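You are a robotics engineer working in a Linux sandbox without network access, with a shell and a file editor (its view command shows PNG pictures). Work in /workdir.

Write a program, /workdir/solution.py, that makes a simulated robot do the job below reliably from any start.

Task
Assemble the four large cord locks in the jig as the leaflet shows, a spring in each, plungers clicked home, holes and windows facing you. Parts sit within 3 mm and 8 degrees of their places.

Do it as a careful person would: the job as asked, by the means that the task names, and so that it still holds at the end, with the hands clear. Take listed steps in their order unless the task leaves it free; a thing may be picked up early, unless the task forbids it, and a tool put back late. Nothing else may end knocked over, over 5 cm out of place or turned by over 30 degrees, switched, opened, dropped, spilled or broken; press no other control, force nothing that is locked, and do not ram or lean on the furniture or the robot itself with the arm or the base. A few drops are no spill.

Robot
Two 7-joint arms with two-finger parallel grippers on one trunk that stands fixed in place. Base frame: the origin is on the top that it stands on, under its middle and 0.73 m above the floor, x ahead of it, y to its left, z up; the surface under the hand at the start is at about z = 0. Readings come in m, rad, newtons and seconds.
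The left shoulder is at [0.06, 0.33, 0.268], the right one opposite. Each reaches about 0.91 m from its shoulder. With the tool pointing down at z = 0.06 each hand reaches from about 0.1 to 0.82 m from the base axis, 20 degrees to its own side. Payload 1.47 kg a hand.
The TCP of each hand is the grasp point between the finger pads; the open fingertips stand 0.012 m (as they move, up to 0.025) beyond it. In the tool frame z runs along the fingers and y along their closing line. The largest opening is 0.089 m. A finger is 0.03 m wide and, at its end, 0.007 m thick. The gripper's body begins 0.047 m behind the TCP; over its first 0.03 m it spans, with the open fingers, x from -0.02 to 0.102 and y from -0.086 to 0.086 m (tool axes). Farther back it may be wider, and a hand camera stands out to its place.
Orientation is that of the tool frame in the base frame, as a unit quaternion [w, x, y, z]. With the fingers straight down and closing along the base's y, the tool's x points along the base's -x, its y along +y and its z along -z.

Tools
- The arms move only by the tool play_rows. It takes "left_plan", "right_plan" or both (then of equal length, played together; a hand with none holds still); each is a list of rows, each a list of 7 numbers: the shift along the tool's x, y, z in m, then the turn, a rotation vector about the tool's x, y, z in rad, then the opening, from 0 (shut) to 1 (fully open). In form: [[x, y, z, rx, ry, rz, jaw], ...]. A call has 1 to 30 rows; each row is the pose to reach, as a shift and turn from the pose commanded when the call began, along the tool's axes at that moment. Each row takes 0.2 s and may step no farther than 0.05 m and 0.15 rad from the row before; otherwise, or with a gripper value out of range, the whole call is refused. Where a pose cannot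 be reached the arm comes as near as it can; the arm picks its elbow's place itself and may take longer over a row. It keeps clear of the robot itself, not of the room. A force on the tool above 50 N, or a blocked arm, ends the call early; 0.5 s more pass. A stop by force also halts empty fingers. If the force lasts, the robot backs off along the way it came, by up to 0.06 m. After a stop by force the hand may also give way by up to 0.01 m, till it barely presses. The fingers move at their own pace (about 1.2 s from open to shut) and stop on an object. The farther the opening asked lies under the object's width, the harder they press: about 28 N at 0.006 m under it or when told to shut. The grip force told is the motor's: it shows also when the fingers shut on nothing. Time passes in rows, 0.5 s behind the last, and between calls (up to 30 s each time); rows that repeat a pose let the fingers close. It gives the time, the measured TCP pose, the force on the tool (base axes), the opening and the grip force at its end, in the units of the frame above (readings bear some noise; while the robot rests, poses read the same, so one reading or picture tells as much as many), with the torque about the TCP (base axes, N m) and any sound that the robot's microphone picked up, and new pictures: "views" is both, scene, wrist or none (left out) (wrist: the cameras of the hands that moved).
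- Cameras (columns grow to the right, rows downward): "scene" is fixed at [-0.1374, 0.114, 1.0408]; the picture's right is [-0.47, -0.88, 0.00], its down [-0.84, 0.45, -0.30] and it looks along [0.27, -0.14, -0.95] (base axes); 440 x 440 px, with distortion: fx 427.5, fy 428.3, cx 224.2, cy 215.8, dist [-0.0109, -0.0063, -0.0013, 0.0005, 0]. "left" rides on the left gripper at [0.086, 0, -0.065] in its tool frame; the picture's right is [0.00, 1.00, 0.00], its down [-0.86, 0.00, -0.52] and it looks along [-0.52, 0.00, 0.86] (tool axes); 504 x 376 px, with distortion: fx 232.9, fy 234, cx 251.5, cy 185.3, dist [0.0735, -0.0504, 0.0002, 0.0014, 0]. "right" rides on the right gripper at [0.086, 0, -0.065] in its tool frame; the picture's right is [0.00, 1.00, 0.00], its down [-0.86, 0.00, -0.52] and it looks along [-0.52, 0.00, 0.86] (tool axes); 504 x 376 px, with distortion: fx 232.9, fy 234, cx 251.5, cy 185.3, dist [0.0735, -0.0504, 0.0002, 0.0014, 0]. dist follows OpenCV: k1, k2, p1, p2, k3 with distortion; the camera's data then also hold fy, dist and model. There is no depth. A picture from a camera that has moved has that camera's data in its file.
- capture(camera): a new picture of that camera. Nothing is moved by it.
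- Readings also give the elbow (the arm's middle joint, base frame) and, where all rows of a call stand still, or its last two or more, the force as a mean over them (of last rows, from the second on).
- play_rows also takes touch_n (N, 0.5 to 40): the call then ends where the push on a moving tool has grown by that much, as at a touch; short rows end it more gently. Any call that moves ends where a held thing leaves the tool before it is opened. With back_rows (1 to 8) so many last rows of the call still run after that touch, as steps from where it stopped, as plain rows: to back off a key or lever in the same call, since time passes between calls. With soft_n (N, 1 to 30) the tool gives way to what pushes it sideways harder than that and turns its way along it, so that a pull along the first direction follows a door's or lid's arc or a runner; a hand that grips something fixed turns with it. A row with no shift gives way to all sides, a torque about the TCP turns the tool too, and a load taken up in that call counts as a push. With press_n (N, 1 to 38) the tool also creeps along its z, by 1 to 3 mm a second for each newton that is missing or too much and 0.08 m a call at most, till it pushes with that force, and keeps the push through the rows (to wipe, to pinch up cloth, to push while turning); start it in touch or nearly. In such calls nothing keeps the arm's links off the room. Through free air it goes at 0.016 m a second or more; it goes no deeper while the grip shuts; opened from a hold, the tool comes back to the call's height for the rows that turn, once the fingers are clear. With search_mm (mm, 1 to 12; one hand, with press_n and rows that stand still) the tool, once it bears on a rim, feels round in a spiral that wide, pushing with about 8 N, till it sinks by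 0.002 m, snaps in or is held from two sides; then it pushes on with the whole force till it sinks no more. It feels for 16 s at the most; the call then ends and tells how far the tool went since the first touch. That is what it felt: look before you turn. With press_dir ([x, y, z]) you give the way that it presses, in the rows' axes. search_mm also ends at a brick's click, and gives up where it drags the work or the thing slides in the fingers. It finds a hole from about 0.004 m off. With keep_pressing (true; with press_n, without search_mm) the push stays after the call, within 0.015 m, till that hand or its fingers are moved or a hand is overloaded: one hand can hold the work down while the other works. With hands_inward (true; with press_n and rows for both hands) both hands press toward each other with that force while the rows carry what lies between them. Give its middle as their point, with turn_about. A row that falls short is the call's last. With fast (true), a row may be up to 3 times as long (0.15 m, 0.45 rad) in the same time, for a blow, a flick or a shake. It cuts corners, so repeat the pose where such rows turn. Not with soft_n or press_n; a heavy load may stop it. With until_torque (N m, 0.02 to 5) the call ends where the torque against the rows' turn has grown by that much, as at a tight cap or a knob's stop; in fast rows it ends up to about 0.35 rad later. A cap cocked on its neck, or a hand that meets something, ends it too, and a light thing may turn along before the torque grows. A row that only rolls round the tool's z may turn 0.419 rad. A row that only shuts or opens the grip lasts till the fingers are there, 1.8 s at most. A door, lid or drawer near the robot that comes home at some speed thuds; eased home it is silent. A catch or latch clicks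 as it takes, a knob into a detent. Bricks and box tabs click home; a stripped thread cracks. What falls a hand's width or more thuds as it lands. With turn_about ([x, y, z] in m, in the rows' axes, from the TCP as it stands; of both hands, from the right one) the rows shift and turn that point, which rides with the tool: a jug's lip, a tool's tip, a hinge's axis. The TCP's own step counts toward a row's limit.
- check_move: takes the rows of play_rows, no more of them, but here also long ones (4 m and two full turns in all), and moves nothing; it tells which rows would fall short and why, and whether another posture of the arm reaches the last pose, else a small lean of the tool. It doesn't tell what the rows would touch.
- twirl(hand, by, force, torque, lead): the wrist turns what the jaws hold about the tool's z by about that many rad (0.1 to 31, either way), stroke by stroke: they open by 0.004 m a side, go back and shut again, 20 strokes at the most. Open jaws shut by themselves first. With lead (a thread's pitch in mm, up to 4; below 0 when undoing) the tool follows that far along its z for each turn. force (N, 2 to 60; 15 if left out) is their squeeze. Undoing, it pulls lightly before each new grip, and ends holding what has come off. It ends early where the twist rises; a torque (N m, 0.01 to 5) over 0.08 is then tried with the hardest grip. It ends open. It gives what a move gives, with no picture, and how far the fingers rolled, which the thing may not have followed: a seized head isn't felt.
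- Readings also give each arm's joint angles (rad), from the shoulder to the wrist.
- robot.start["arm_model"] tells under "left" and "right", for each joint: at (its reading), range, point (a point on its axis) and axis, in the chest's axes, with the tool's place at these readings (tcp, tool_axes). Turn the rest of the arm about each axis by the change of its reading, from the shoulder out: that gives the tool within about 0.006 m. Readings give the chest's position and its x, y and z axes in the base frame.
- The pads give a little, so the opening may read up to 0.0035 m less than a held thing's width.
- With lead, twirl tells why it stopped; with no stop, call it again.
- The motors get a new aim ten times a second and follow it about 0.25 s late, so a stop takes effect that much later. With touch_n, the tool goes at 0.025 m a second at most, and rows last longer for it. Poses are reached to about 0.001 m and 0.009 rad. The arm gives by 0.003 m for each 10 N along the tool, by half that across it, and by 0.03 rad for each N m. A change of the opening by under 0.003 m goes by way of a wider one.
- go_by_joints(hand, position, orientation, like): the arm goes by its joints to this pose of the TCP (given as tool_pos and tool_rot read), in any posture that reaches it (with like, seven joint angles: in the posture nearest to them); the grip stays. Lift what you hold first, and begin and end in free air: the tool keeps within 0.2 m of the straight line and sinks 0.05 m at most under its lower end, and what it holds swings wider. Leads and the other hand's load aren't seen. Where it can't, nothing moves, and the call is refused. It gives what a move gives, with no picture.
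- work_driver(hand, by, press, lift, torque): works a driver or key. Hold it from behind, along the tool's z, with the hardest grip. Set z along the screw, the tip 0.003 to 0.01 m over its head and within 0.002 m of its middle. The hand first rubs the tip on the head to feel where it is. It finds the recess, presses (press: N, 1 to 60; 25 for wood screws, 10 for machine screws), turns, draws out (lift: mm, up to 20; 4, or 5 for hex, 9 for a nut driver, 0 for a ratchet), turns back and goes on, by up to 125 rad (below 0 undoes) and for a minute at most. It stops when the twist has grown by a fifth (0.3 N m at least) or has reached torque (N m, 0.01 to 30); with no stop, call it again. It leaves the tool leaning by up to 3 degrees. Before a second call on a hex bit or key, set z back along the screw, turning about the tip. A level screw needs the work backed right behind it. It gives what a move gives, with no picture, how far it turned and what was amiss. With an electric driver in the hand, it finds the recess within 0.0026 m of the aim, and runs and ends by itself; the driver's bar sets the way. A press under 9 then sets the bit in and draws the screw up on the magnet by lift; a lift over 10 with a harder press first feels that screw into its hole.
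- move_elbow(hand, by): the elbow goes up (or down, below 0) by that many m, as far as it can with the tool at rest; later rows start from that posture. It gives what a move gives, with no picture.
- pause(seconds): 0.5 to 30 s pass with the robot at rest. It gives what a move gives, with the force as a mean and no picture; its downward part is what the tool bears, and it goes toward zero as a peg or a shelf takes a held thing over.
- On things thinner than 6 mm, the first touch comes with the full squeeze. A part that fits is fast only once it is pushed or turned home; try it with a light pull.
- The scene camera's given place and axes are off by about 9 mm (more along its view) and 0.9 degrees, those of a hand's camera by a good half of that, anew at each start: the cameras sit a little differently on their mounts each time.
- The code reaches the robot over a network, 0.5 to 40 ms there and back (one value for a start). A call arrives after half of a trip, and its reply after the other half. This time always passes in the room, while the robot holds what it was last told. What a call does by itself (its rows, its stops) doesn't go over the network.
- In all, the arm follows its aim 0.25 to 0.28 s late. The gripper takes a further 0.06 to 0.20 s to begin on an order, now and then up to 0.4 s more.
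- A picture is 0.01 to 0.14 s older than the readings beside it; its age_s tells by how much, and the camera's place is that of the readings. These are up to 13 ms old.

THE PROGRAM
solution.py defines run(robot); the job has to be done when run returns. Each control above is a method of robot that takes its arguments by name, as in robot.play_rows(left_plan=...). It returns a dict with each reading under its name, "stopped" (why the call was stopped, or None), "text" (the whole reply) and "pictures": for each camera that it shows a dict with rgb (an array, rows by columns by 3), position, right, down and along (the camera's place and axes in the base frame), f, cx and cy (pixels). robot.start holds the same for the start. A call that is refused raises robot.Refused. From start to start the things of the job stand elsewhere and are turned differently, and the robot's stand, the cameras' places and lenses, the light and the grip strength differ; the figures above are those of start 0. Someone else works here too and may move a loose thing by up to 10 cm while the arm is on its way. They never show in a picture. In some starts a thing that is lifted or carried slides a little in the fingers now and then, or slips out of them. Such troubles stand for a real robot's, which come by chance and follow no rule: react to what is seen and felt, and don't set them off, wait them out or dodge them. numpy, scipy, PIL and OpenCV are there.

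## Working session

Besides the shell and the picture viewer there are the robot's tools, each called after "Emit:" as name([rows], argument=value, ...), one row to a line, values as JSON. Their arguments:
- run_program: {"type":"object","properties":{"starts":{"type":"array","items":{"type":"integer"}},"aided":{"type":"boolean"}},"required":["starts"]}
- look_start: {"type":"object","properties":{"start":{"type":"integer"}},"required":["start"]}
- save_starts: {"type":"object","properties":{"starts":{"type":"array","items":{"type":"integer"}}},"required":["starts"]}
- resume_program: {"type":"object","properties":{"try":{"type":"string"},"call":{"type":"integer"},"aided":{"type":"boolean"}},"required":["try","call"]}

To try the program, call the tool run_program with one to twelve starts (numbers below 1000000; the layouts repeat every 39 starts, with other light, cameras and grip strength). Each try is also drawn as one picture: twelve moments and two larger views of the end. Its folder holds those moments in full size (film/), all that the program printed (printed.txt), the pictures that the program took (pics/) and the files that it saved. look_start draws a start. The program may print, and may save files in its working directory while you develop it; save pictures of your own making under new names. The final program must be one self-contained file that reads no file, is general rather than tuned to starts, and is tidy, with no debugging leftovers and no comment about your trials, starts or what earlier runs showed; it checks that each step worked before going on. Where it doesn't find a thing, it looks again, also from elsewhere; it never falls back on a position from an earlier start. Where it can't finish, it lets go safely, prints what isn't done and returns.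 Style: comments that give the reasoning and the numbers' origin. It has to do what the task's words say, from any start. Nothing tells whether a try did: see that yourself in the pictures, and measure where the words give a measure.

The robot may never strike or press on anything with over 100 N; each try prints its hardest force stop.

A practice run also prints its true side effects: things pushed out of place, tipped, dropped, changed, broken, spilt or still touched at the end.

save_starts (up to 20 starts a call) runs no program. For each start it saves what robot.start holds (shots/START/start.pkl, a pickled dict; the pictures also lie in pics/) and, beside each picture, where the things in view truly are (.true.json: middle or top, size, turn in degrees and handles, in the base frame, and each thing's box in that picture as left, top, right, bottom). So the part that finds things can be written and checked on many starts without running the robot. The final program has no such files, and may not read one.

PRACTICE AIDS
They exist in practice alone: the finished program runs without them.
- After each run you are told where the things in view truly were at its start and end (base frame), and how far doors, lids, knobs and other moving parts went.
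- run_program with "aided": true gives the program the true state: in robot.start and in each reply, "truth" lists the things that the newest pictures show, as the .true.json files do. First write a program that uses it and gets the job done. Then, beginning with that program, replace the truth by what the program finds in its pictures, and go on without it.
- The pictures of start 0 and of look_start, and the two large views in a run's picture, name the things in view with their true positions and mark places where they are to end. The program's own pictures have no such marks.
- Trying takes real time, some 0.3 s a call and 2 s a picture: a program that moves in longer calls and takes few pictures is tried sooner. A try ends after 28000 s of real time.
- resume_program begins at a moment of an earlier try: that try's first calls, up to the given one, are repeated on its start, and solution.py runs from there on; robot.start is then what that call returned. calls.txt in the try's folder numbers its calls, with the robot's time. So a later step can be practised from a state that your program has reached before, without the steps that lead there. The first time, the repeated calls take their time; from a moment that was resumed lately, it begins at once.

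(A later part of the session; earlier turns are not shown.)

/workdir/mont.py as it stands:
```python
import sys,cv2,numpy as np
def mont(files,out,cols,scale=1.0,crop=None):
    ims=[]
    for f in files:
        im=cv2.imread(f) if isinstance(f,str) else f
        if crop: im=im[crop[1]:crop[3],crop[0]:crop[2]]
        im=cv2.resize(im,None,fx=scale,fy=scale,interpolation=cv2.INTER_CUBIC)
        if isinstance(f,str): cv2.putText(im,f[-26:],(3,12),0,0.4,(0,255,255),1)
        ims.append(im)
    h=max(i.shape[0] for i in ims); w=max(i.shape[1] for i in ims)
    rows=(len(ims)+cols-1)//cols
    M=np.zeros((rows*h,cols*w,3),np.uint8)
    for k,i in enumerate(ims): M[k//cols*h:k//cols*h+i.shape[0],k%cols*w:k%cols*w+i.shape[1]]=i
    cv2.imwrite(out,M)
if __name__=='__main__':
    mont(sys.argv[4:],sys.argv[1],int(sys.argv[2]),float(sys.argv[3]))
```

View /workdir/v/a.png

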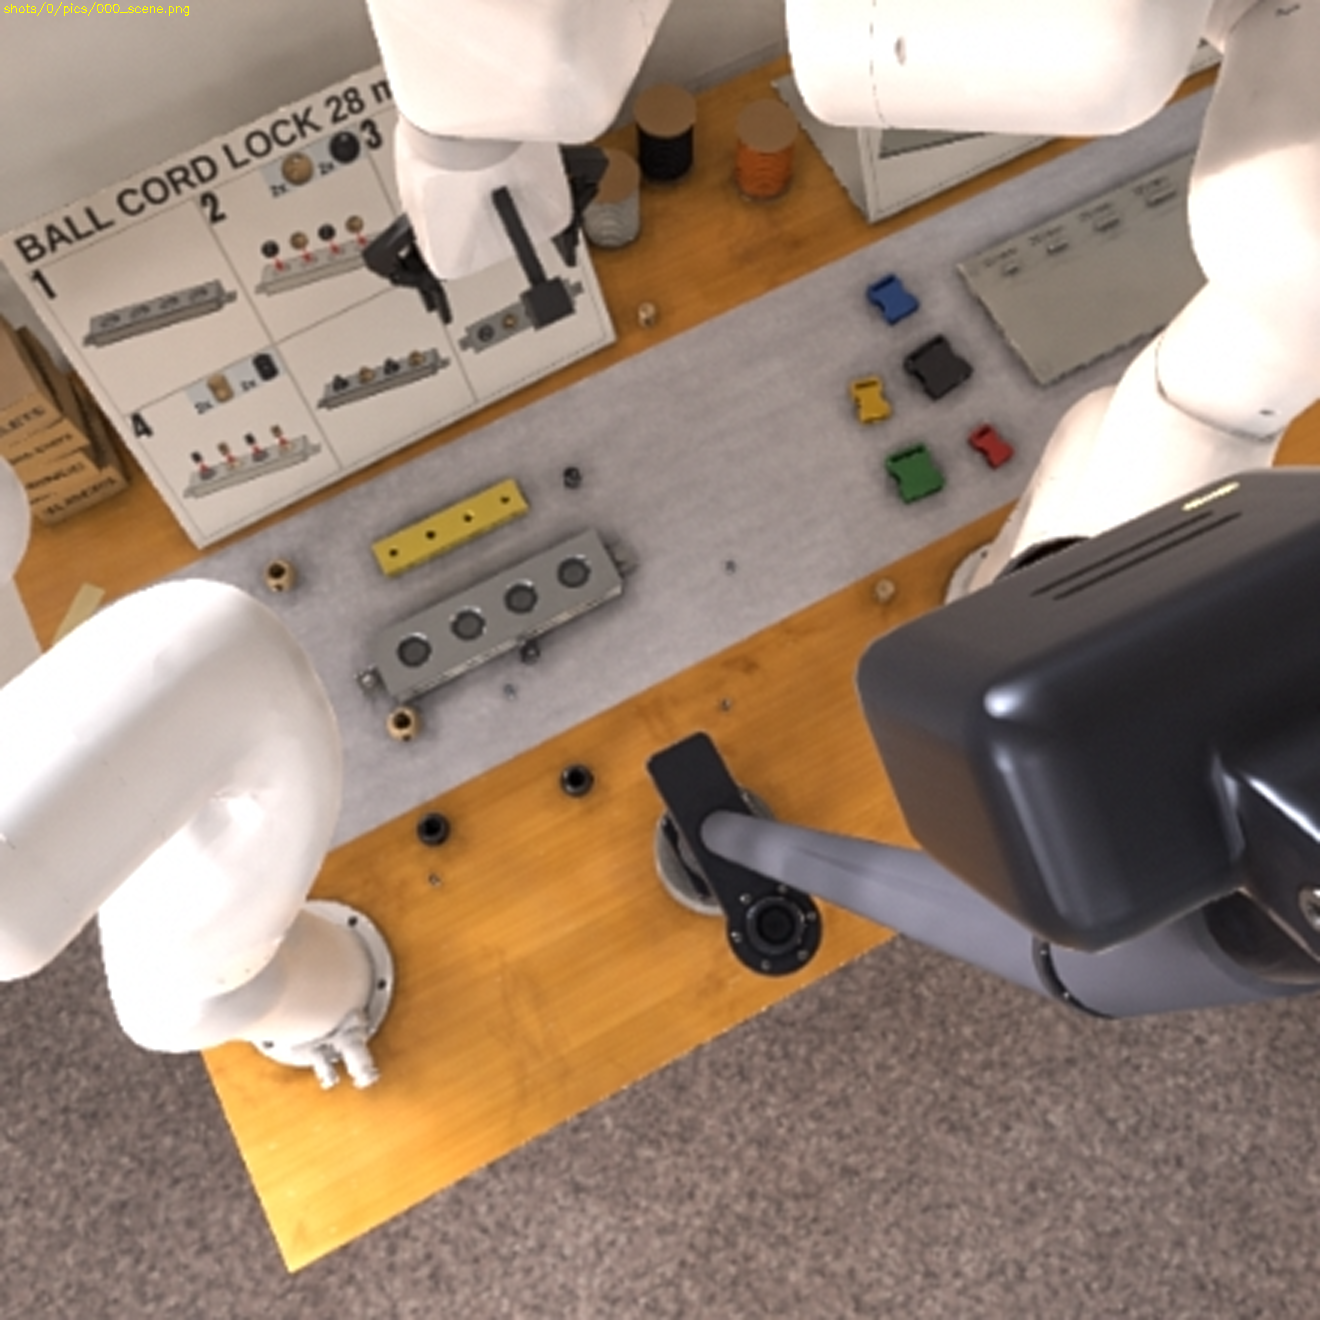

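View /workdir/v/b.png

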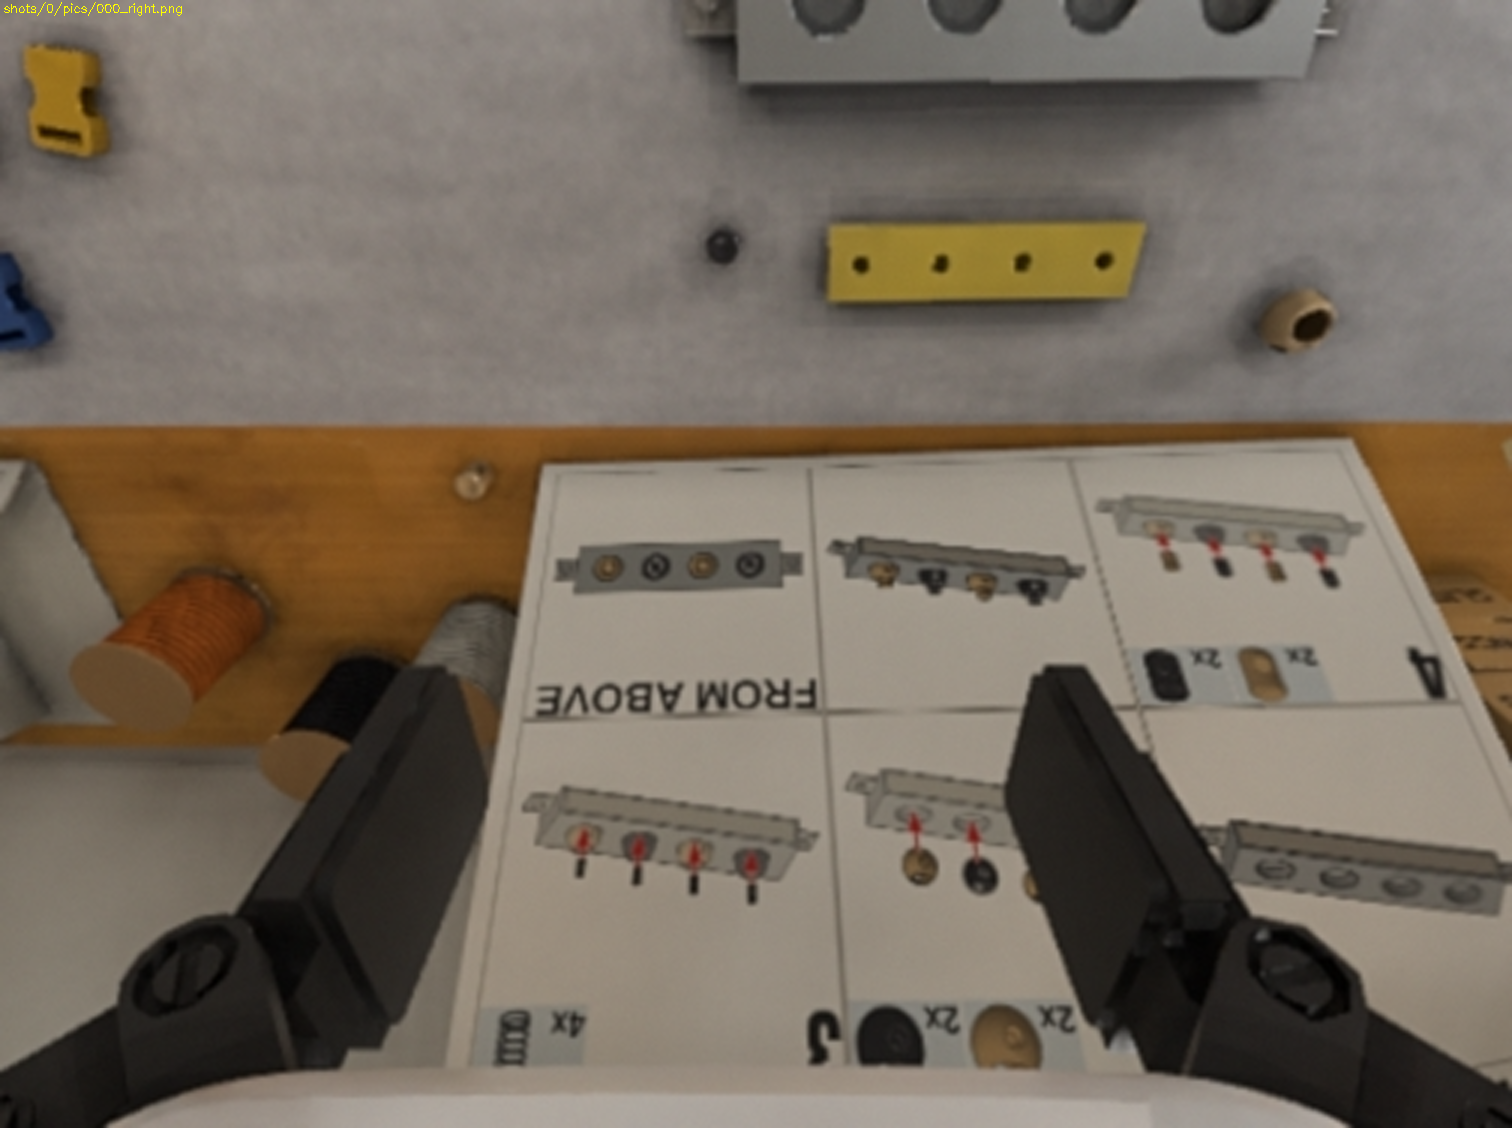

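View /workdir/v/c.png

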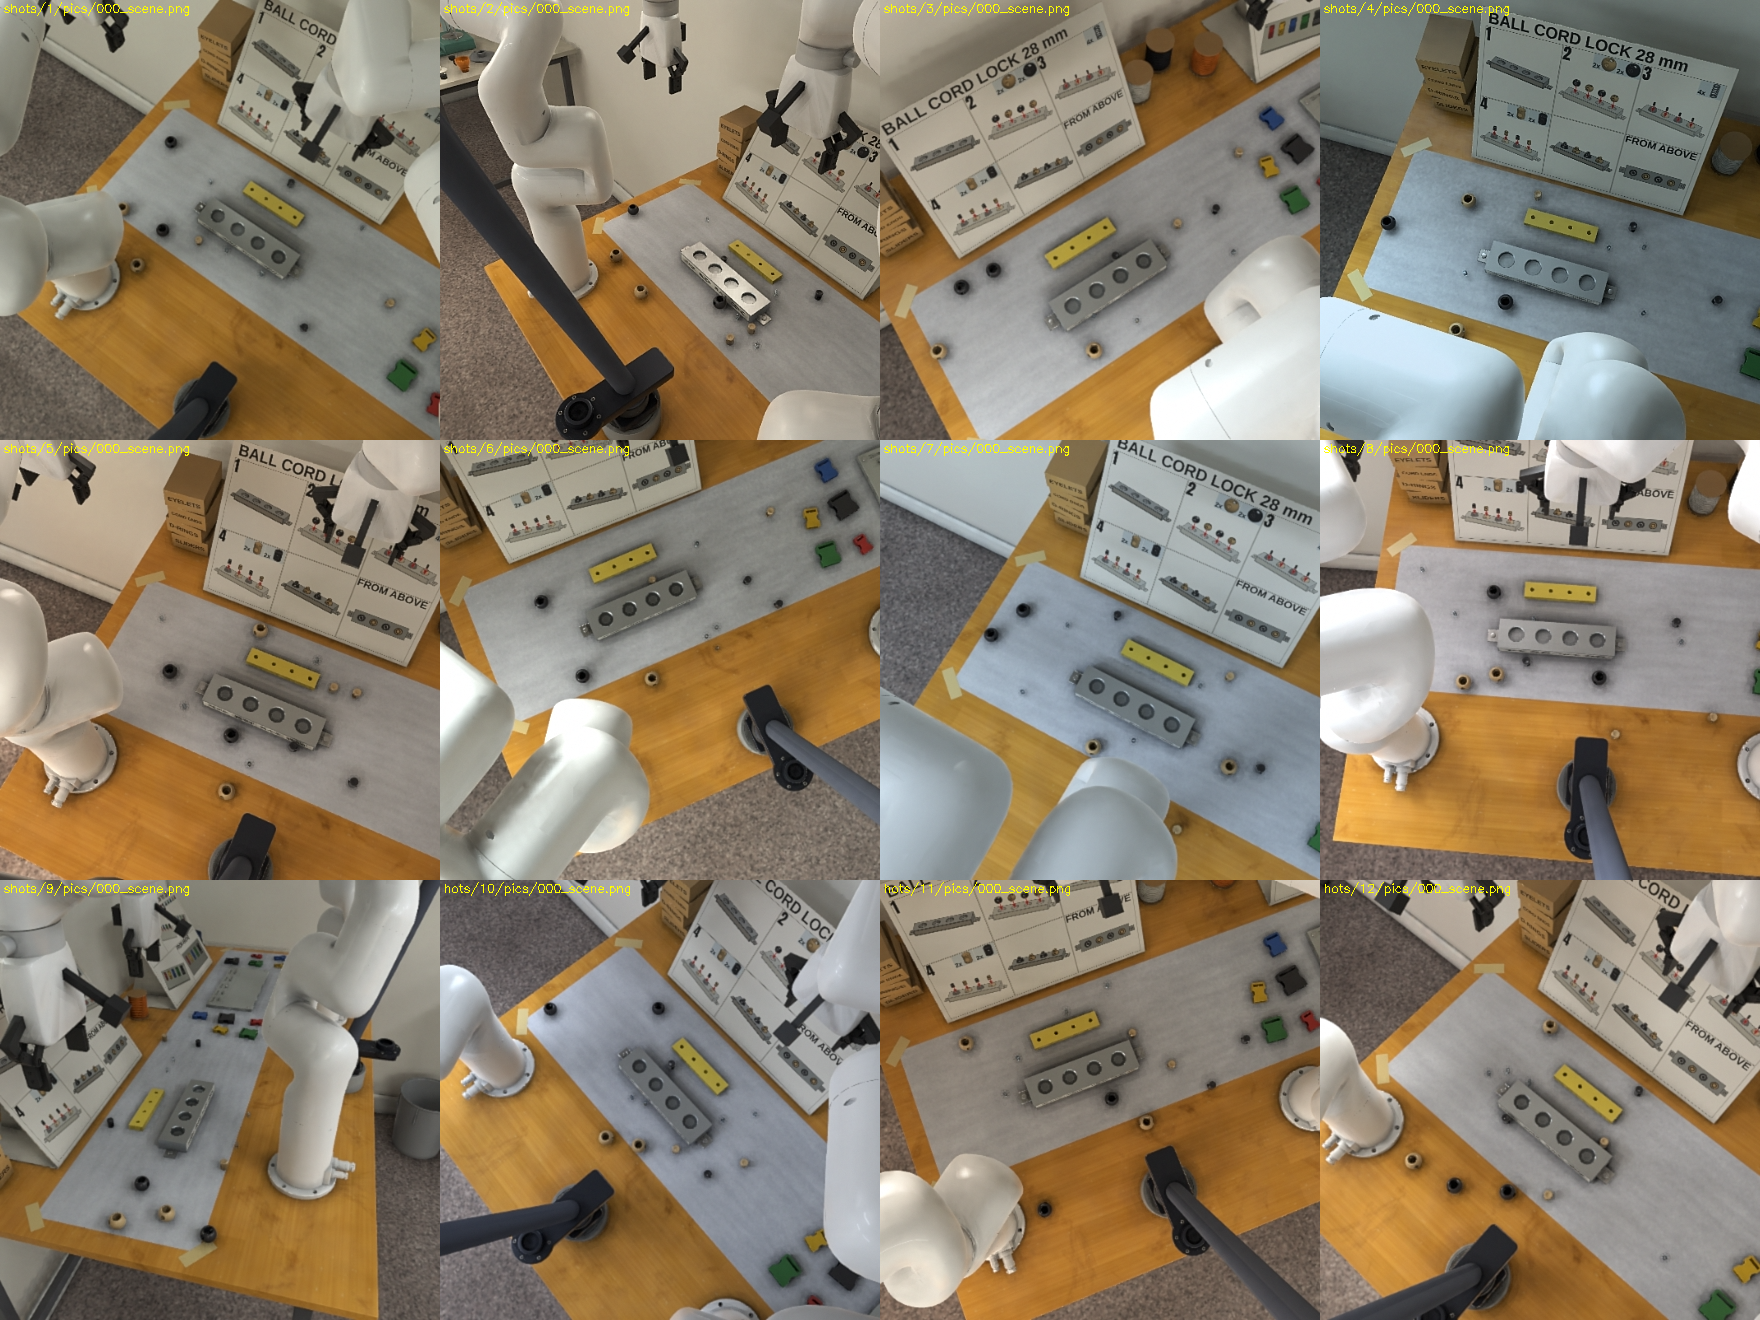

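```bash
cd /workdir; cat > tr.py <<'E'
import json,sys
def truth(s):
    T={}
    for c in ('scene','right','left'):
        for t in json.load(open(f'shots/{s}/pics/000_{c}.true.json'))['things']:
            T[(t['name'],tuple(t['centre']))]=t
    return list(T.values())
if __name__=='__main__':
  for s in sys.argv[1:]:
    print('==',s)
    for t in sorted(truth(s),key=lambda t:t['name']):
        if 'carton' in t['name']: continue
        print('  ',t['name'],t['centre'],t['size'],t['yaw'],t['tilt'],{k:v for k,v in t.items() if k not in('name','centre','size','yaw','tilt','foot_top_z','box')} or '')
E
python3 tr.py 1 2 3 4 5 6 7 8
```

```text
== 1
   cord lock leaflet [0.598, 0.123, 0.133] [0.42, 0.193, 0.265] -90.0 0 
   cord spool [0.625, -0.15, 0.038] [0.058, 0.058, 0.075] -160.0 0 
   large lock plunger [0.229, -0.071, 0.01] [0.014, 0.014, 0.019] 175.0 0 
   large lock plunger [0.252, 0.197, 0.01] [0.014, 0.014, 0.019] -63.0 0 
   large lock plunger [0.471, 0.115, 0.01] [0.014, 0.014, 0.019] 41.0 0 
   large lock plunger [0.366, -0.182, 0.01] [0.014, 0.014, 0.019] -4.0 0 
   large lock shell [0.4, 0.385, 0.011] [0.027, 0.027, 0.022] -37.0 0 
   large lock shell [0.138, 0.266, 0.011] [0.027, 0.027, 0.022] 134.0 0 
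   large lock shell [0.227, 0.271, 0.011] [0.027, 0.027, 0.022] 9.0 0 
   large lock shell [0.216, 0.368, 0.011] [0.027, 0.027, 0.022] -91.0 0 
   lock spring [0.374, 0.257, 0.007] [0.007, 0.007, 0.014] 146.0 0 
   lock spring [0.27, 0.054, 0.007] [0.007, 0.007, 0.014] 63.0 0 
   lock spring [0.269, 0.14, 0.007] [0.007, 0.007, 0.014] -62.0 0 
   spring block [0.41, 0.12, 0.006] [0.136, 0.03, 0.012] -90.0 0 
== 2
   cord lock leaflet [0.604, 0.12, 0.133] [0.42, 0.193, 0.265] -90.0 0 
   large lock plunger [0.443, -0.03, 0.01] [0.014, 0.014, 0.019] -43.0 0 
   large lock plunger [0.275, -0.004, 0.01] [0.014, 0.014, 0.019] -163.0 0 
   large lock plunger [0.355, 0.16, 0.01] [0.014, 0.014, 0.019] 65.0 0 
   large lock plunger [0.226, 0.003, 0.01] [0.014, 0.014, 0.019] 58.0 0 
   large lock shell [0.293, 0.426, 0.011] [0.027, 0.027, 0.022] -126.0 0 
   large lock shell [0.175, 0.318, 0.011] [0.027, 0.027, 0.022] 93.0 0 
   large lock shell [0.269, 0.079, 0.011] [0.027, 0.027, 0.022] -98.0 0 
   large lock shell [0.159, 0.199, 0.011] [0.027, 0.027, 0.022] -155.0 0 
   lock spring [0.381, 0.028, 0.007] [0.007, 0.007, 0.014] -29.0 0 
   lock spring [0.419, 0.288, 0.007] [0.007, 0.007, 0.014] -13.0 0 
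   lock spring [0.259, -0.035, 0.007] [0.007, 0.007, 0.014] -127.0 0 
   spring block [0.41, 0.12, 0.006] [0.136, 0.03, 0.012] -90.0 0 
== 3
   black buckle body [0.344, -0.042, 0.007] [0.045, 0.013, 0.048] -82.0 90 
   blue buckle body [0.426, -0.043, 0.006] [0.032, 0.012, 0.042] -84.0 90 
   cord spool [0.605, -0.005, 0.038] [0.058, 0.058, 0.075] -52.0 0 
   cord spool [0.625, 0.15, 0.038] [0.058, 0.058, 0.075] -160.0 0 
   cord spool [0.665, 0.07, 0.038] [0.058, 0.058, 0.075] -104.0 0 
   green buckle body [0.263, 0.033, 0.006] [0.039, 0.013, 0.046] -95.0 90 
   large lock plunger [0.353, 0.381, 0.01] [0.014, 0.014, 0.019] -77.0 0 
   large lock plunger [0.399, 0.062, 0.01] [0.014, 0.014, 0.019] -77.0 0 
   large lock plunger [0.328, 0.172, 0.01] [0.014, 0.014, 0.019] -136.0 0 
   large lock plunger [0.343, 0.249, 0.01] [0.014, 0.014, 0.019] 85.0 0 
   large lock shell [0.451, 0.58, 0.011] [0.027, 0.027, 0.022] -152.0 0 
   large lock shell [0.376, 0.73, 0.011] [0.027, 0.027, 0.022] -111.0 0 
   large lock shell [0.454, 0.644, 0.011] [0.027, 0.027, 0.022] 76.0 0 
   large lock shell [0.232, 0.504, 0.011] [0.027, 0.027, 0.022] -166.0 0 
   red buckle body [0.253, -0.042, 0.006] [0.023, 0.011, 0.038] -80.0 90 
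   yellow buckle body [0.344, 0.03, 0.006] [0.027, 0.012, 0.04] -104.0 90 
== 4
   black buckle body [0.344, -0.042, 0.007] [0.045, 0.013, 0.048] -82.0 90 
   blue buckle body [0.426, -0.043, 0.006] [0.032, 0.012, 0.042] -84.0 90 
   cord spool [0.605, -0.005, 0.038] [0.058, 0.058, 0.075] -52.0 0 
   cord spool [0.625, 0.15, 0.038] [0.058, 0.058, 0.075] -160.0 0 
   cord spool [0.665, 0.07, 0.038] [0.058, 0.058, 0.075] -104.0 0 
   green buckle body [0.263, 0.033, 0.006] [0.039, 0.013, 0.046] -95.0 90 
   large lock plunger [0.444, 0.291, 0.01] [0.014, 0.014, 0.019] -61.0 0 
   large lock plunger [0.455, 0.478, 0.01] [0.014, 0.014, 0.019] 69.0 0 
   large lock plunger [0.352, 0.116, 0.01] [0.014, 0.014, 0.019] -160.0 0 
   large lock plunger [0.162, 0.314, 0.01] [0.014, 0.014, 0.019] 120.0 0 
   large lock shell [0.243, 0.474, 0.011] [0.027, 0.027, 0.022] -110.0 0 
   large lock shell [0.171, 0.541, 0.011] [0.027, 0.027, 0.022] -162.0 0 
   large lock shell [0.324, 0.73, 0.011] [0.027, 0.027, 0.022] 45.0 0 
   large lock shell [0.408, 0.6, 0.011] [0.027, 0.027, 0.022] -129.0 0 
   lock spring [0.294, 0.235, 0.007] [0.007, 0.007, 0.014] 14.0 0 
   yellow buckle body [0.344, 0.03, 0.006] [0.027, 0.012, 0.04] -104.0 90 
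== 5
   cord lock leaflet [0.554, 0.07, 0.133] [0.42, 0.193, 0.265] -90.0 0 
   large lock plunger [0.227, -0.002, 0.01] [0.014, 0.014, 0.019] -22.0 0 
   large lock plunger [0.367, -0.072, 0.01] [0.014, 0.014, 0.019] 62.0 0 
   large lock plunger [0.21, -0.118, 0.01] [0.014, 0.014, 0.019] -9.0 0 
   large lock plunger [0.36, -0.03, 0.01] [0.014, 0.014, 0.019] -152.0 0 
   large lock shell [0.267, 0.258, 0.011] [0.027, 0.027, 0.022] 37.0 0 
   large lock shell [0.415, 0.138, 0.011] [0.027, 0.027, 0.022] 58.0 0 
   large lock shell [0.201, 0.104, 0.011] [0.027, 0.027, 0.022] 101.0 0 
   large lock shell [0.108, 0.072, 0.011] [0.027, 0.027, 0.022] -100.0 0 
   lock spring [0.364, 0.325, 0.007] [0.007, 0.007, 0.014] -102.0 0 
   lock spring [0.218, 0.205, 0.007] [0.007, 0.007, 0.014] 24.0 0 
   spring block [0.36, 0.07, 0.006] [0.136, 0.03, 0.012] -90.0 0 
== 6
   cord lock leaflet [0.593, 0.117, 0.133] [0.42, 0.193, 0.265] -91.0 0 
   cord spool [0.625, -0.15, 0.038] [0.058, 0.058, 0.075] -160.0 0 
   cord spool [0.665, -0.23, 0.038] [0.058, 0.058, 0.075] -104.0 0 
   cord spool [0.605, -0.305, 0.038] [0.058, 0.058, 0.075] -52.0 0 
   large lock plunger [0.209, -0.131, 0.01] [0.014, 0.014, 0.019] 139.0 0 
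   large lock plunger [0.352, 0.08, 0.01] [0.014, 0.014, 0.019] -139.0 0 
   large lock plunger [0.278, -0.094, 0.01] [0.014, 0.014, 0.019] 176.0 0 
   large lock plunger [0.389, -0.196, 0.01] [0.014, 0.014, 0.019] 18.0 0 
   large lock shell [0.401, 0.298, 0.011] [0.027, 0.027, 0.022] 18.0 0 
   large lock shell [0.232, 0.28, 0.011] [0.027, 0.027, 0.022] -94.0 0 
   large lock shell [0.174, 0.158, 0.011] [0.027, 0.027, 0.022] -91.0 0 
   lock spring [0.388, -0.034, 0.007] [0.007, 0.007, 0.014] -151.0 0 
   spring block [0.41, 0.12, 0.006] [0.136, 0.03, 0.012] -90.0 0 
== 7
   black buckle body [0.344, -0.092, 0.007] [0.045, 0.013, 0.048] -82.0 90 
   blue buckle body [0.426, -0.093, 0.006] [0.032, 0.012, 0.042] -84.0 90 
   cord spool [0.605, -0.055, 0.038] [0.058, 0.058, 0.075] -52.0 0 
   cord spool [0.625, 0.1, 0.038] [0.058, 0.058, 0.075] -160.0 0 
   cord spool [0.665, 0.02, 0.038] [0.058, 0.058, 0.075] -104.0 0 
   green buckle body [0.263, -0.017, 0.006] [0.039, 0.013, 0.046] -95.0 90 
   large lock plunger [0.32, 0.125, 0.01] [0.014, 0.014, 0.019] 141.0 0 
   large lock plunger [0.446, 0.24, 0.01] [0.014, 0.014, 0.019] 33.0 0 
   large lock plunger [0.458, 0.478, 0.01] [0.014, 0.014, 0.019] -103.0 0 
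   large lock plunger [0.16, 0.208, 0.01] [0.014, 0.014, 0.019] -67.0 0 
   large lock shell [0.313, 0.67, 0.011] [0.027, 0.027, 0.022] -15.0 0 
   large lock shell [0.297, 0.175, 0.011] [0.027, 0.027, 0.022] -58.0 0 
   large lock shell [0.384, 0.642, 0.011] [0.027, 0.027, 0.022] -136.0 0 
   large lock shell [0.217, 0.4, 0.011] [0.027, 0.027, 0.022] -71.0 0 
   lock spring [0.407, 0.28, 0.007] [0.007, 0.007, 0.014] 24.0 0 
   yellow buckle body [0.344, -0.02, 0.006] [0.027, 0.012, 0.04] -104.0 90 
== 8
   cord lock leaflet [0.551, 0.074, 0.133] [0.42, 0.193, 0.265] -90.0 0 
   large lock plunger [0.315, -0.152, 0.01] [0.014, 0.014, 0.019] -45.0 0 
   large lock plunger [0.096, -0.048, 0.01] [0.014, 0.014, 0.019] -132.0 0 
   large lock plunger [0.217, 0.123, 0.01] [0.014, 0.014, 0.019] -34.0 0 
   large lock plunger [0.139, -0.22, 0.01] [0.014, 0.014, 0.019] 104.0 0 
   large lock shell [0.197, -0.013, 0.011] [0.027, 0.027, 0.022] 58.0 0 
   large lock shell [0.189, 0.174, 0.011] [0.027, 0.027, 0.022] -60.0 0 
   large lock shell [0.349, 0.196, 0.011] [0.027, 0.027, 0.022] -18.0 0 
   large lock shell [0.17, 0.234, 0.011] [0.027, 0.027, 0.022] -88.0 0 
   lock spring [0.387, 0.341, 0.007] [0.007, 0.007, 0.014] -152.0 0 
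   lock spring [0.301, 0.266, 0.007] [0.007, 0.007, 0.014] -45.0 0 
   lock spring [0.279, -0.163, 0.007] [0.007, 0.007, 0.014] -90.0 0 
   spring block [0.36, 0.07, 0.006] [0.136, 0.03, 0.012] -90.0 0 
```

Emit:
save_starts(starts=[20,21,22,23,24,25,26,27,28,29,30,31,32,33,34,35,36,37,38,39])

```text
shots/20: start.pkl, pics/000_scene.true.json, pics/000_right.true.json, pics/000_left.true.json
shots/21: start.pkl, pics/000_scene.true.json, pics/000_right.true.json, pics/000_left.true.json
shots/22: start.pkl, pics/000_scene.true.json, pics/000_right.true.json, pics/000_left.true.json
shots/23: start.pkl, pics/000_scene.true.json, pics/000_right.true.json, pics/000_left.true.json
shots/24: start.pkl, pics/000_scene.true.json, pics/000_right.true.json, pics/000_left.true.json
shots/25: start.pkl, pics/000_scene.true.json, pics/000_right.true.json, pics/000_left.true.json
shots/26: start.pkl, pics/000_scene.true.json, pics/000_right.true.json, pics/000_left.true.json
shots/27: start.pkl, pics/000_scene.true.json, pics/000_right.true.json, pics/000_left.true.json
shots/28: start.pkl, pics/000_scene.true.json, pics/000_right.true.json, pics/000_left.true.json
shots/29: start.pkl, pics/000_scene.true.json, pics/000_right.true.json, pics/000_left.true.json
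shots/30: start.pkl, pics/000_scene.true.json, pics/000_right.true.json, pics/000_left.true.json
shots/31: start.pkl, pics/000_scene.true.json, pics/000_right.true.json, pics/000_left.true.json
shots/32: start.pkl, pics/000_scene.true.json, pics/000_right.true.json, pics/000_left.true.json
shots/33: start.pkl, pics/000_scene.true.json, pics/000_right.true.json, pics/000_left.true.json
shots/34: start.pkl, pics/000_scene.true.json, pics/000_right.true.json, pics/000_left.true.json
shots/35: start.pkl, pics/000_scene.true.json, pics/000_right.true.json, pics/000_left.true.json
shots/36: start.pkl, pics/000_scene.true.json, pics/000_right.true.json, pics/000_left.true.json
shots/37: start.pkl, pics/000_scene.true.json, pics/000_right.true.json, pics/000_left.true.json
shots/38: start.pkl, pics/000_scene.true.json, pics/000_right.true.json, pics/000_left.true.json
shots/39: start.pkl, pics/000_scene.true.json, pics/000_right.true.json, pics/000_left.true.json
```

```bash
cd /workdir; cat > lay.py <<'E'
from tr import truth
import pickle,numpy as np
for s in range(40):
    T=truth(s); d=pickle.load(open(f'shots/{s}/start.pkl','rb'))
    off=None
    for t in T:
        if t['name']=='spring block': off=('blk',t['centre'][:2],t['yaw'])
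    if off is None:
      for t in T:
        if t['name']=='cord spool' and t['yaw']==-160: off=('spool',[round(t['centre'][0]-.215,3),round(t['centre'][1]+.27,3)])
    n={k:sum(k in t['name'] for t in T) for k in('shell','plunger','lock spring')}
    other={t['name'] for t in T}-{'large lock shell','large lock plunger','lock spring','stock carton','cord spool','spring block','cord lock leaflet'}
    tl=[(t['name'],t['tilt']) for t in T if 'lock ' in t['name'] and t['tilt']]
    print(s,off,list(n.values()),tl,np.round(d['left_tool_pos'],2),np.round(d['right_tool_pos'],2),d['scene']['position'].round(2),[o for o in other if 'buckle' not in o],d['right']['f'],d['left']['f'],d['right']['rgb'].shape,d['scene']['rgb'].shape)
E
python3 lay.py; python3 mont.py v/c.png 4 1 shots/{13..28}/pics/000_scene.png;python3 mont.py v/d.png 4 1 shots/{29..39}/pics/000_scene.png
```

```text
Traceback (most recent call last):
  File "/workdir/lay.py", line 14, in <module>
    print(s,off,list(n.values()),tl,np.round(d['left_tool_pos'],2),np.round(d['right_tool_pos'],2),d['scene']['position'].round(2),[o for o in other if 'buckle' not in o],d['right']['f'],d['left']['f'],d['right']['rgb'].shape,d['scene']['rgb'].shape)
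                                                                                                   ~^^^^^^^^^
KeyError: 'scene'
```

View /workdir/v/c.png

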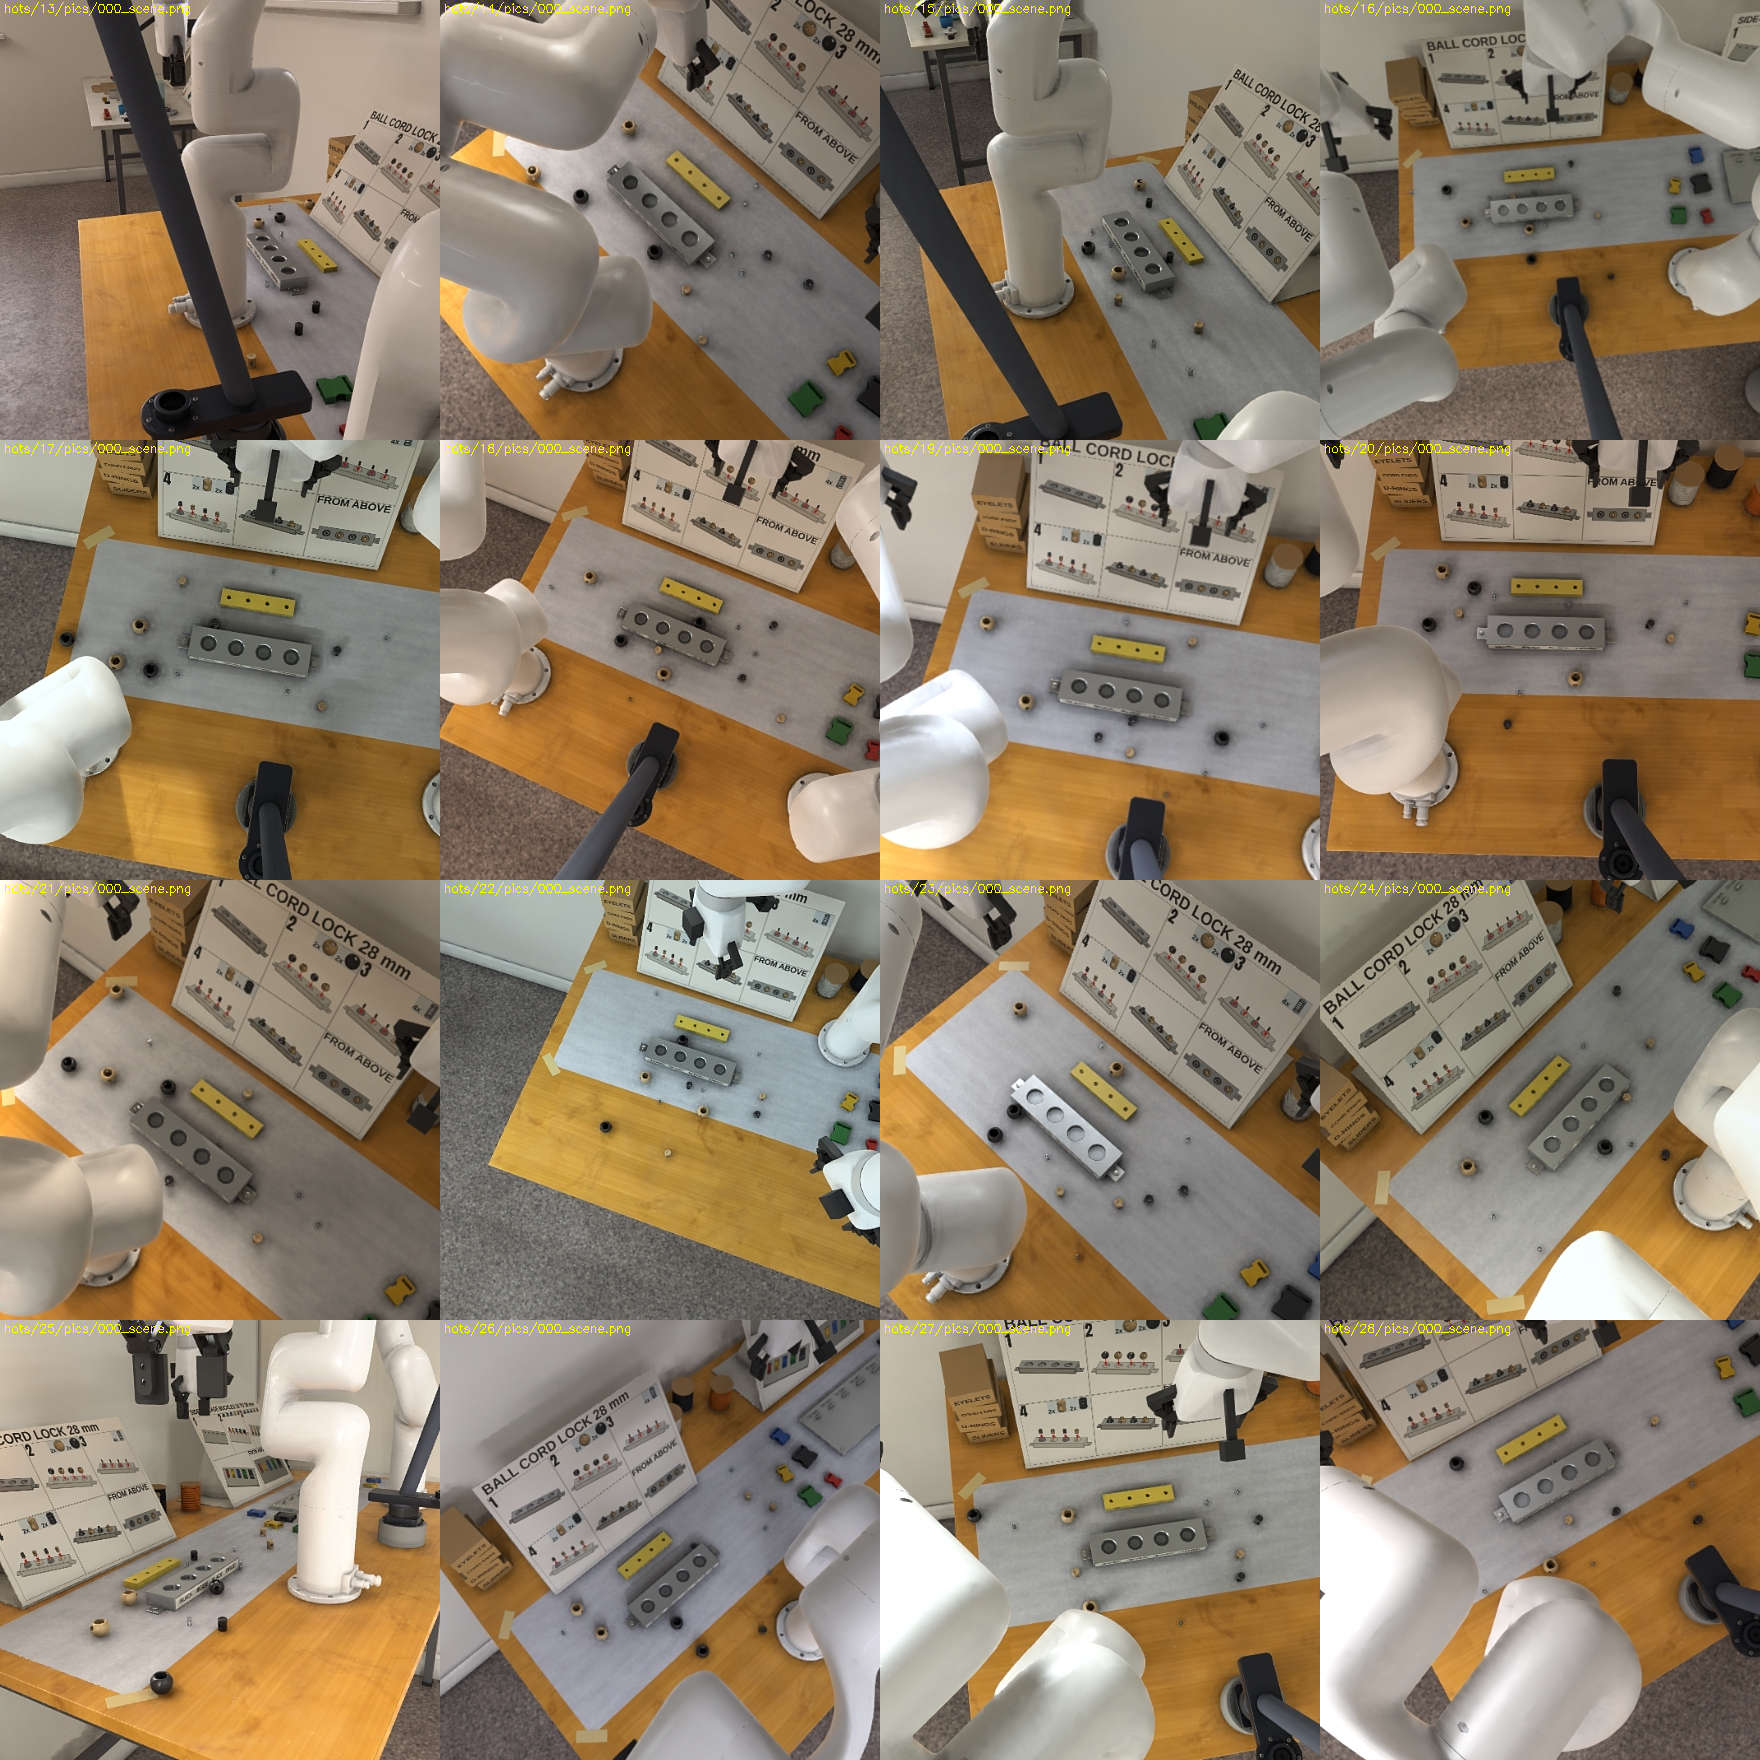

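```bash
cd /workdir; sed -i "s/d\['scene'\]/d['pictures']['scene']/g; s/d\['right'\]/d['pictures']['right']/g; s/d\['left'\]/d['pictures']['left']/g" lay.py; python3 lay.py; python3 tr.py 22 13
```

```text
0 ('blk', [0.36, 0.07], -90.0) [4, 4, 1] [] [0.45 0.46 0.26] [ 0.39 -0.03  0.28] [-0.14  0.11  1.04] [] 232.9 232.9 (376, 504, 3) (440, 440, 3)
1 ('blk', [0.41, 0.12], -90.0) [4, 4, 3] [] [0.36 0.47 0.35] [0.46 0.06 0.27] [ 0.02 -0.04  0.97] [] 232.9 232.9 (376, 504, 3) (440, 440, 3)
2 ('blk', [0.41, 0.12], -90.0) [4, 4, 3] [] [0.43 0.48 0.3 ] [0.39 0.05 0.34] [-0.16 -0.32  0.73] [] 232.9 232.9 (376, 504, 3) (440, 440, 3)
3 ('spool', [0.41, 0.42]) [4, 4, 0] [] [0.07 0.73 0.29] [0.46 0.02 0.34] [0.1  0.57 1.04] [] 232.9 232.9 (376, 504, 3) (440, 440, 3)
4 ('spool', [0.41, 0.42]) [4, 4, 1] [] [0.07 0.73 0.35] [0.46 0.03 0.33] [0.06 0.34 1.05] [] 232.9 232.9 (376, 504, 3) (440, 440, 3)
5 ('blk', [0.36, 0.07], -90.0) [4, 4, 2] [] [0.4  0.5  0.27] [0.46 0.01 0.3 ] [-0.08 -0.02  0.98] [] 232.9 232.9 (376, 504, 3) (440, 440, 3)
6 ('blk', [0.41, 0.12], -90.0) [3, 4, 1] [] [0.43 0.5  0.35] [0.51 0.01 0.26] [0.07 0.18 1.05] [] 232.9 232.9 (376, 504, 3) (440, 440, 3)
7 ('spool', [0.41, 0.37]) [4, 4, 1] [] [0.07 0.73 0.31] [0.46 0.01 0.27] [0.09 0.29 1.04] [] 232.9 232.9 (376, 504, 3) (440, 440, 3)
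8 ('blk', [0.36, 0.07], -90.0) [4, 4, 3] [] [0.45 0.46 0.24] [0.39 0.05 0.28] [-0.06  0.06  1.06] [] 232.9 232.9 (376, 504, 3) (440, 440, 3)
9 ('blk', [0.41, 0.22], -90.0) [4, 4, 2] [] [0.39 0.51 0.31] [0.46 0.04 0.26] [0.05 0.96 0.64] [] 232.9 232.9 (376, 504, 3) (440, 440, 3)
10 ('spool', [0.36, 0.07]) [4, 4, 2] [] [0.42 0.33 0.27] [ 0.46 -0.05  0.27] [ 0.07 -0.15  0.93] [] 232.9 232.9 (376, 504, 3) (440, 440, 3)
11 None [4, 4, 3] [] [0.49 0.44 0.27] [ 0.46 -0.02  0.33] [0.04 0.13 1.06] [] 232.9 232.9 (376, 504, 3) (440, 440, 3)
12 ('blk', [0.36, 0.07], -90.0) [4, 4, 2] [] [0.34 0.31 0.35] [ 0.46 -0.01  0.33] [ 0.03 -0.12  0.96] [] 232.9 232.9 (376, 504, 3) (440, 440, 3)
13 ('spool', [0.31, 0.47]) [4, 4, 0] [] [0.07 0.73 0.35] [0.46 0.02 0.27] [-0.14 -0.43  0.52] [] 232.9 232.9 (376, 504, 3) (440, 440, 3)
14 ('blk', [0.41, 0.42], -90.0) [4, 4, 3] [] [0.43 0.5  0.25] [0.39 0.06 0.29] [0.04 0.11 0.96] [] 232.9 232.9 (376, 504, 3) (440, 440, 3)
15 ('spool', [0.36, 0.37]) [4, 4, 3] [] [0.07 0.73 0.31] [0.54 0.02 0.25] [-0.07 -0.34  0.65] [] 232.9 232.9 (376, 504, 3) (440, 440, 3)
16 ('blk', [0.36, 0.07], -90.0) [4, 4, 3] [] [0.37 0.38 0.32] [0.46 0.01 0.25] [0.04 0.05 0.99] [] 232.9 232.9 (376, 504, 3) (440, 440, 3)
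17 ('blk', [0.36, 0.07], -90.0) [4, 4, 3] [] [0.34 0.52 0.29] [0.46 0.08 0.28] [0.03 0.08 1.01] [] 232.9 232.9 (376, 504, 3) (440, 440, 3)
18 ('blk', [0.36, 0.07], -90.0) [4, 4, 2] [] [0.4  0.42 0.35] [0.46 0.03 0.33] [-0.01 -0.03  1.03] [] 232.9 232.9 (376, 504, 3) (440, 440, 3)
19 ('blk', [0.36, 0.07], -90.0) [4, 4, 2] [] [0.34 0.44 0.35] [ 0.46 -0.    0.28] [-0.1   0.05  0.98] [] 232.9 232.9 (376, 504, 3) (440, 440, 3)
20 ('blk', [0.41, 0.12], -90.0) [4, 4, 3] [] [0.45 0.46 0.34] [0.46 0.   0.29] [-0.04  0.13  0.97] [] 232.9 232.9 (376, 504, 3) (440, 440, 3)
21 ('spool', [0.36, 0.32]) [4, 4, 3] [('lock spring', 90)] [0.35 0.54 0.35] [0.46 0.06 0.27] [0.06 0.09 0.93] [] 232.9 232.9 (376, 504, 3) (440, 440, 3)
22 ('blk', [0.361, -0.516], 135.0) [4, 4, 1] [] [ 0.39 -0.05  0.31] [ 0.36 -0.52  0.32] [ 0.66 -0.13  1.02] [] 232.9 232.9 (376, 504, 3) (440, 440, 3)
23 ('spool', [0.41, 0.37]) [4, 4, 2] [] [0.36 0.56 0.35] [0.46 0.03 0.32] [0.09 0.06 0.95] [] 232.9 232.9 (376, 504, 3) (440, 440, 3)
24 ('spool', [0.41, 0.37]) [4, 4, 1] [] [0.07 0.73 0.35] [0.46 0.08 0.24] [0.09 0.68 0.98] [] 232.9 232.9 (376, 504, 3) (440, 440, 3)
25 ('spool', [0.36, 0.42]) [4, 4, 1] [] [0.07 0.73 0.35] [0.52 0.02 0.26] [-0.2   1.13  0.37] [] 232.9 232.9 (376, 504, 3) (440, 440, 3)
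26 ('spool', [0.41, 0.47]) [4, 4, 2] [] [0.07 0.73 0.27] [0.46 0.08 0.29] [0.09 0.68 0.97] [] 232.9 232.9 (376, 504, 3) (440, 440, 3)
27 ('blk', [0.41, 0.12], -90.0) [3, 4, 1] [] [0.36 0.55 0.34] [0.39 0.05 0.31] [0.   0.26 0.98] [] 232.9 232.9 (376, 504, 3) (440, 440, 3)
28 ('blk', [0.41, 0.12], -90.0) [2, 4, 1] [] [0.44 0.47 0.26] [0.46 0.01 0.25] [0.07 0.27 0.98] [] 232.9 232.9 (376, 504, 3) (440, 440, 3)
29 ('blk', [0.41, 0.12], -90.0) [4, 4, 2] [] [0.37 0.55 0.26] [0.46 0.04 0.34] [0.01 0.19 1.04] [] 232.9 232.9 (376, 504, 3) (440, 440, 3)
30 ('blk', [0.41, 0.22], -90.0) [4, 4, 1] [] [0.36 0.52 0.34] [0.39 0.04 0.31] [0.01 0.17 0.93] [] 232.9 232.9 (376, 504, 3) (440, 440, 3)
31 ('blk', [0.36, 0.07], -90.0) [4, 4, 0] [] [0.36 0.41 0.32] [0.46 0.03 0.35] [-0.02  0.22  1.  ] [] 232.9 232.9 (376, 504, 3) (440, 440, 3)
32 None [4, 4, 4] [] [0.34 0.4  0.34] [0.39 0.04 0.31] [-0.11 -0.17  0.69] [] 232.9 232.9 (376, 504, 3) (440, 440, 3)
33 None [4, 4, 3] [] [0.38 0.52 0.32] [0.39 0.04 0.29] [0.12 0.16 0.96] [] 232.9 232.9 (376, 504, 3) (440, 440, 3)
34 ('blk', [0.36, 0.07], -90.0) [4, 4, 3] [] [0.39 0.25 0.28] [ 0.38 -0.08  0.31] [-0.12  0.42  0.86] [] 232.9 232.9 (376, 504, 3) (440, 440, 3)
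35 ('spool', [0.36, 0.42]) [4, 4, 0] [] [0.07 0.73 0.33] [0.46 0.01 0.34] [0.04 0.66 1.01] [] 232.9 232.9 (376, 504, 3) (440, 440, 3)
36 ('blk', [0.41, 0.12], -90.0) [4, 4, 2] [] [0.41 0.39 0.28] [ 0.46 -0.01  0.29] [ 0.05 -0.03  1.  ] [] 232.9 232.9 (376, 504, 3) (440, 440, 3)
37 ('spool', [0.36, 0.07]) [3, 4, 4] [] [0.4  0.24 0.3 ] [ 0.54 -0.07  0.27] [ 0.05 -0.73  0.43] [] 232.9 232.9 (376, 504, 3) (440, 440, 3)
38 ('blk', [0.41, 0.12], -90.0) [4, 4, 1] [] [0.41 0.43 0.35] [0.39 0.06 0.34] [ 0.08 -0.06  0.98] [] 232.9 232.9 (376, 504, 3) (440, 440, 3)
39 ('blk', [0.36, 0.07], -90.0) [4, 4, 1] [] [0.37 0.37 0.35] [ 0.46 -0.03  0.34] [0.04 0.   1.05] [] 232.9 232.9 (376, 504, 3) (440, 440, 3)
== 22
   cord lock leaflet [0.224, -0.653, 0.133] [0.42, 0.193, 0.265] 134.0 0 
   green buckle body [0.191, -0.138, 0.006] [0.039, 0.013, 0.046] 130.0 90 
   large lock plunger [0.346, -0.262, 0.01] [0.014, 0.014, 0.019] -160.0 0 
   large lock plunger [0.573, -0.271, 0.01] [0.014, 0.014, 0.019] -13.0 0 
   large lock plunger [0.456, -0.396, 0.01] [0.014, 0.014, 0.019] 131.0 0 
   large lock plunger [0.313, -0.295, 0.01] [0.014, 0.014, 0.019] -9.0 0 
   large lock shell [0.677, -0.388, 0.011] [0.027, 0.027, 0.022] -119.0 0 
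   large lock shell [0.542, -0.459, 0.011] [0.027, 0.027, 0.022] 84.0 0 
   large lock shell [0.419, -0.507, 0.011] [0.027, 0.027, 0.022] -115.0 0 
   large lock shell [0.456, -0.323, 0.011] [0.027, 0.027, 0.022] 128.0 0 
   lock spring [0.266, -0.394, 0.007] [0.007, 0.007, 0.014] 110.0 0 
   red buckle body [0.145, -0.079, 0.006] [0.023, 0.011, 0.038] 145.0 90 
   spring block [0.361, -0.516, 0.006] [0.136, 0.03, 0.012] 135.0 0 
   yellow buckle body [0.132, -0.194, 0.006] [0.027, 0.012, 0.04] 121.0 90 
== 13
   black buckle body [0.244, 0.008, 0.007] [0.045, 0.013, 0.048] -82.0 90 
   blue buckle body [0.326, 0.007, 0.006] [0.032, 0.012, 0.042] -84.0 90 
   buckle leaflet [0.504, -0.23, 0.133] [0.42, 0.193, 0.265] -90.0 0 
   cord spool [0.505, 0.045, 0.038] [0.058, 0.058, 0.075] -52.0 0 
   cord spool [0.565, 0.12, 0.038] [0.058, 0.058, 0.075] -104.0 0 
   cord spool [0.525, 0.2, 0.038] [0.058, 0.058, 0.075] -160.0 0 
   green buckle body [0.163, 0.083, 0.006] [0.039, 0.013, 0.046] -95.0 90 
   large lock plunger [0.167, 0.228, 0.01] [0.014, 0.014, 0.019] 113.0 0 
   large lock plunger [0.068, 0.172, 0.01] [0.014, 0.014, 0.019] -13.0 0 
   large lock plunger [0.222, 0.28, 0.01] [0.014, 0.014, 0.019] 116.0 0 
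   large lock plunger [0.321, 0.189, 0.01] [0.014, 0.014, 0.019] 25.0 0 
   large lock shell [0.304, 0.669, 0.011] [0.027, 0.027, 0.022] -66.0 0 
   large lock shell [0.244, 0.651, 0.011] [0.027, 0.027, 0.022] -147.0 0 
   large lock shell [0.216, 0.775, 0.011] [0.027, 0.027, 0.022] -165.0 0 
   large lock shell [0.41, 0.73, 0.011] [0.027, 0.027, 0.022] -156.0 0 
   yellow buckle body [0.244, 0.08, 0.006] [0.027, 0.012, 0.04] -104.0 90 
```

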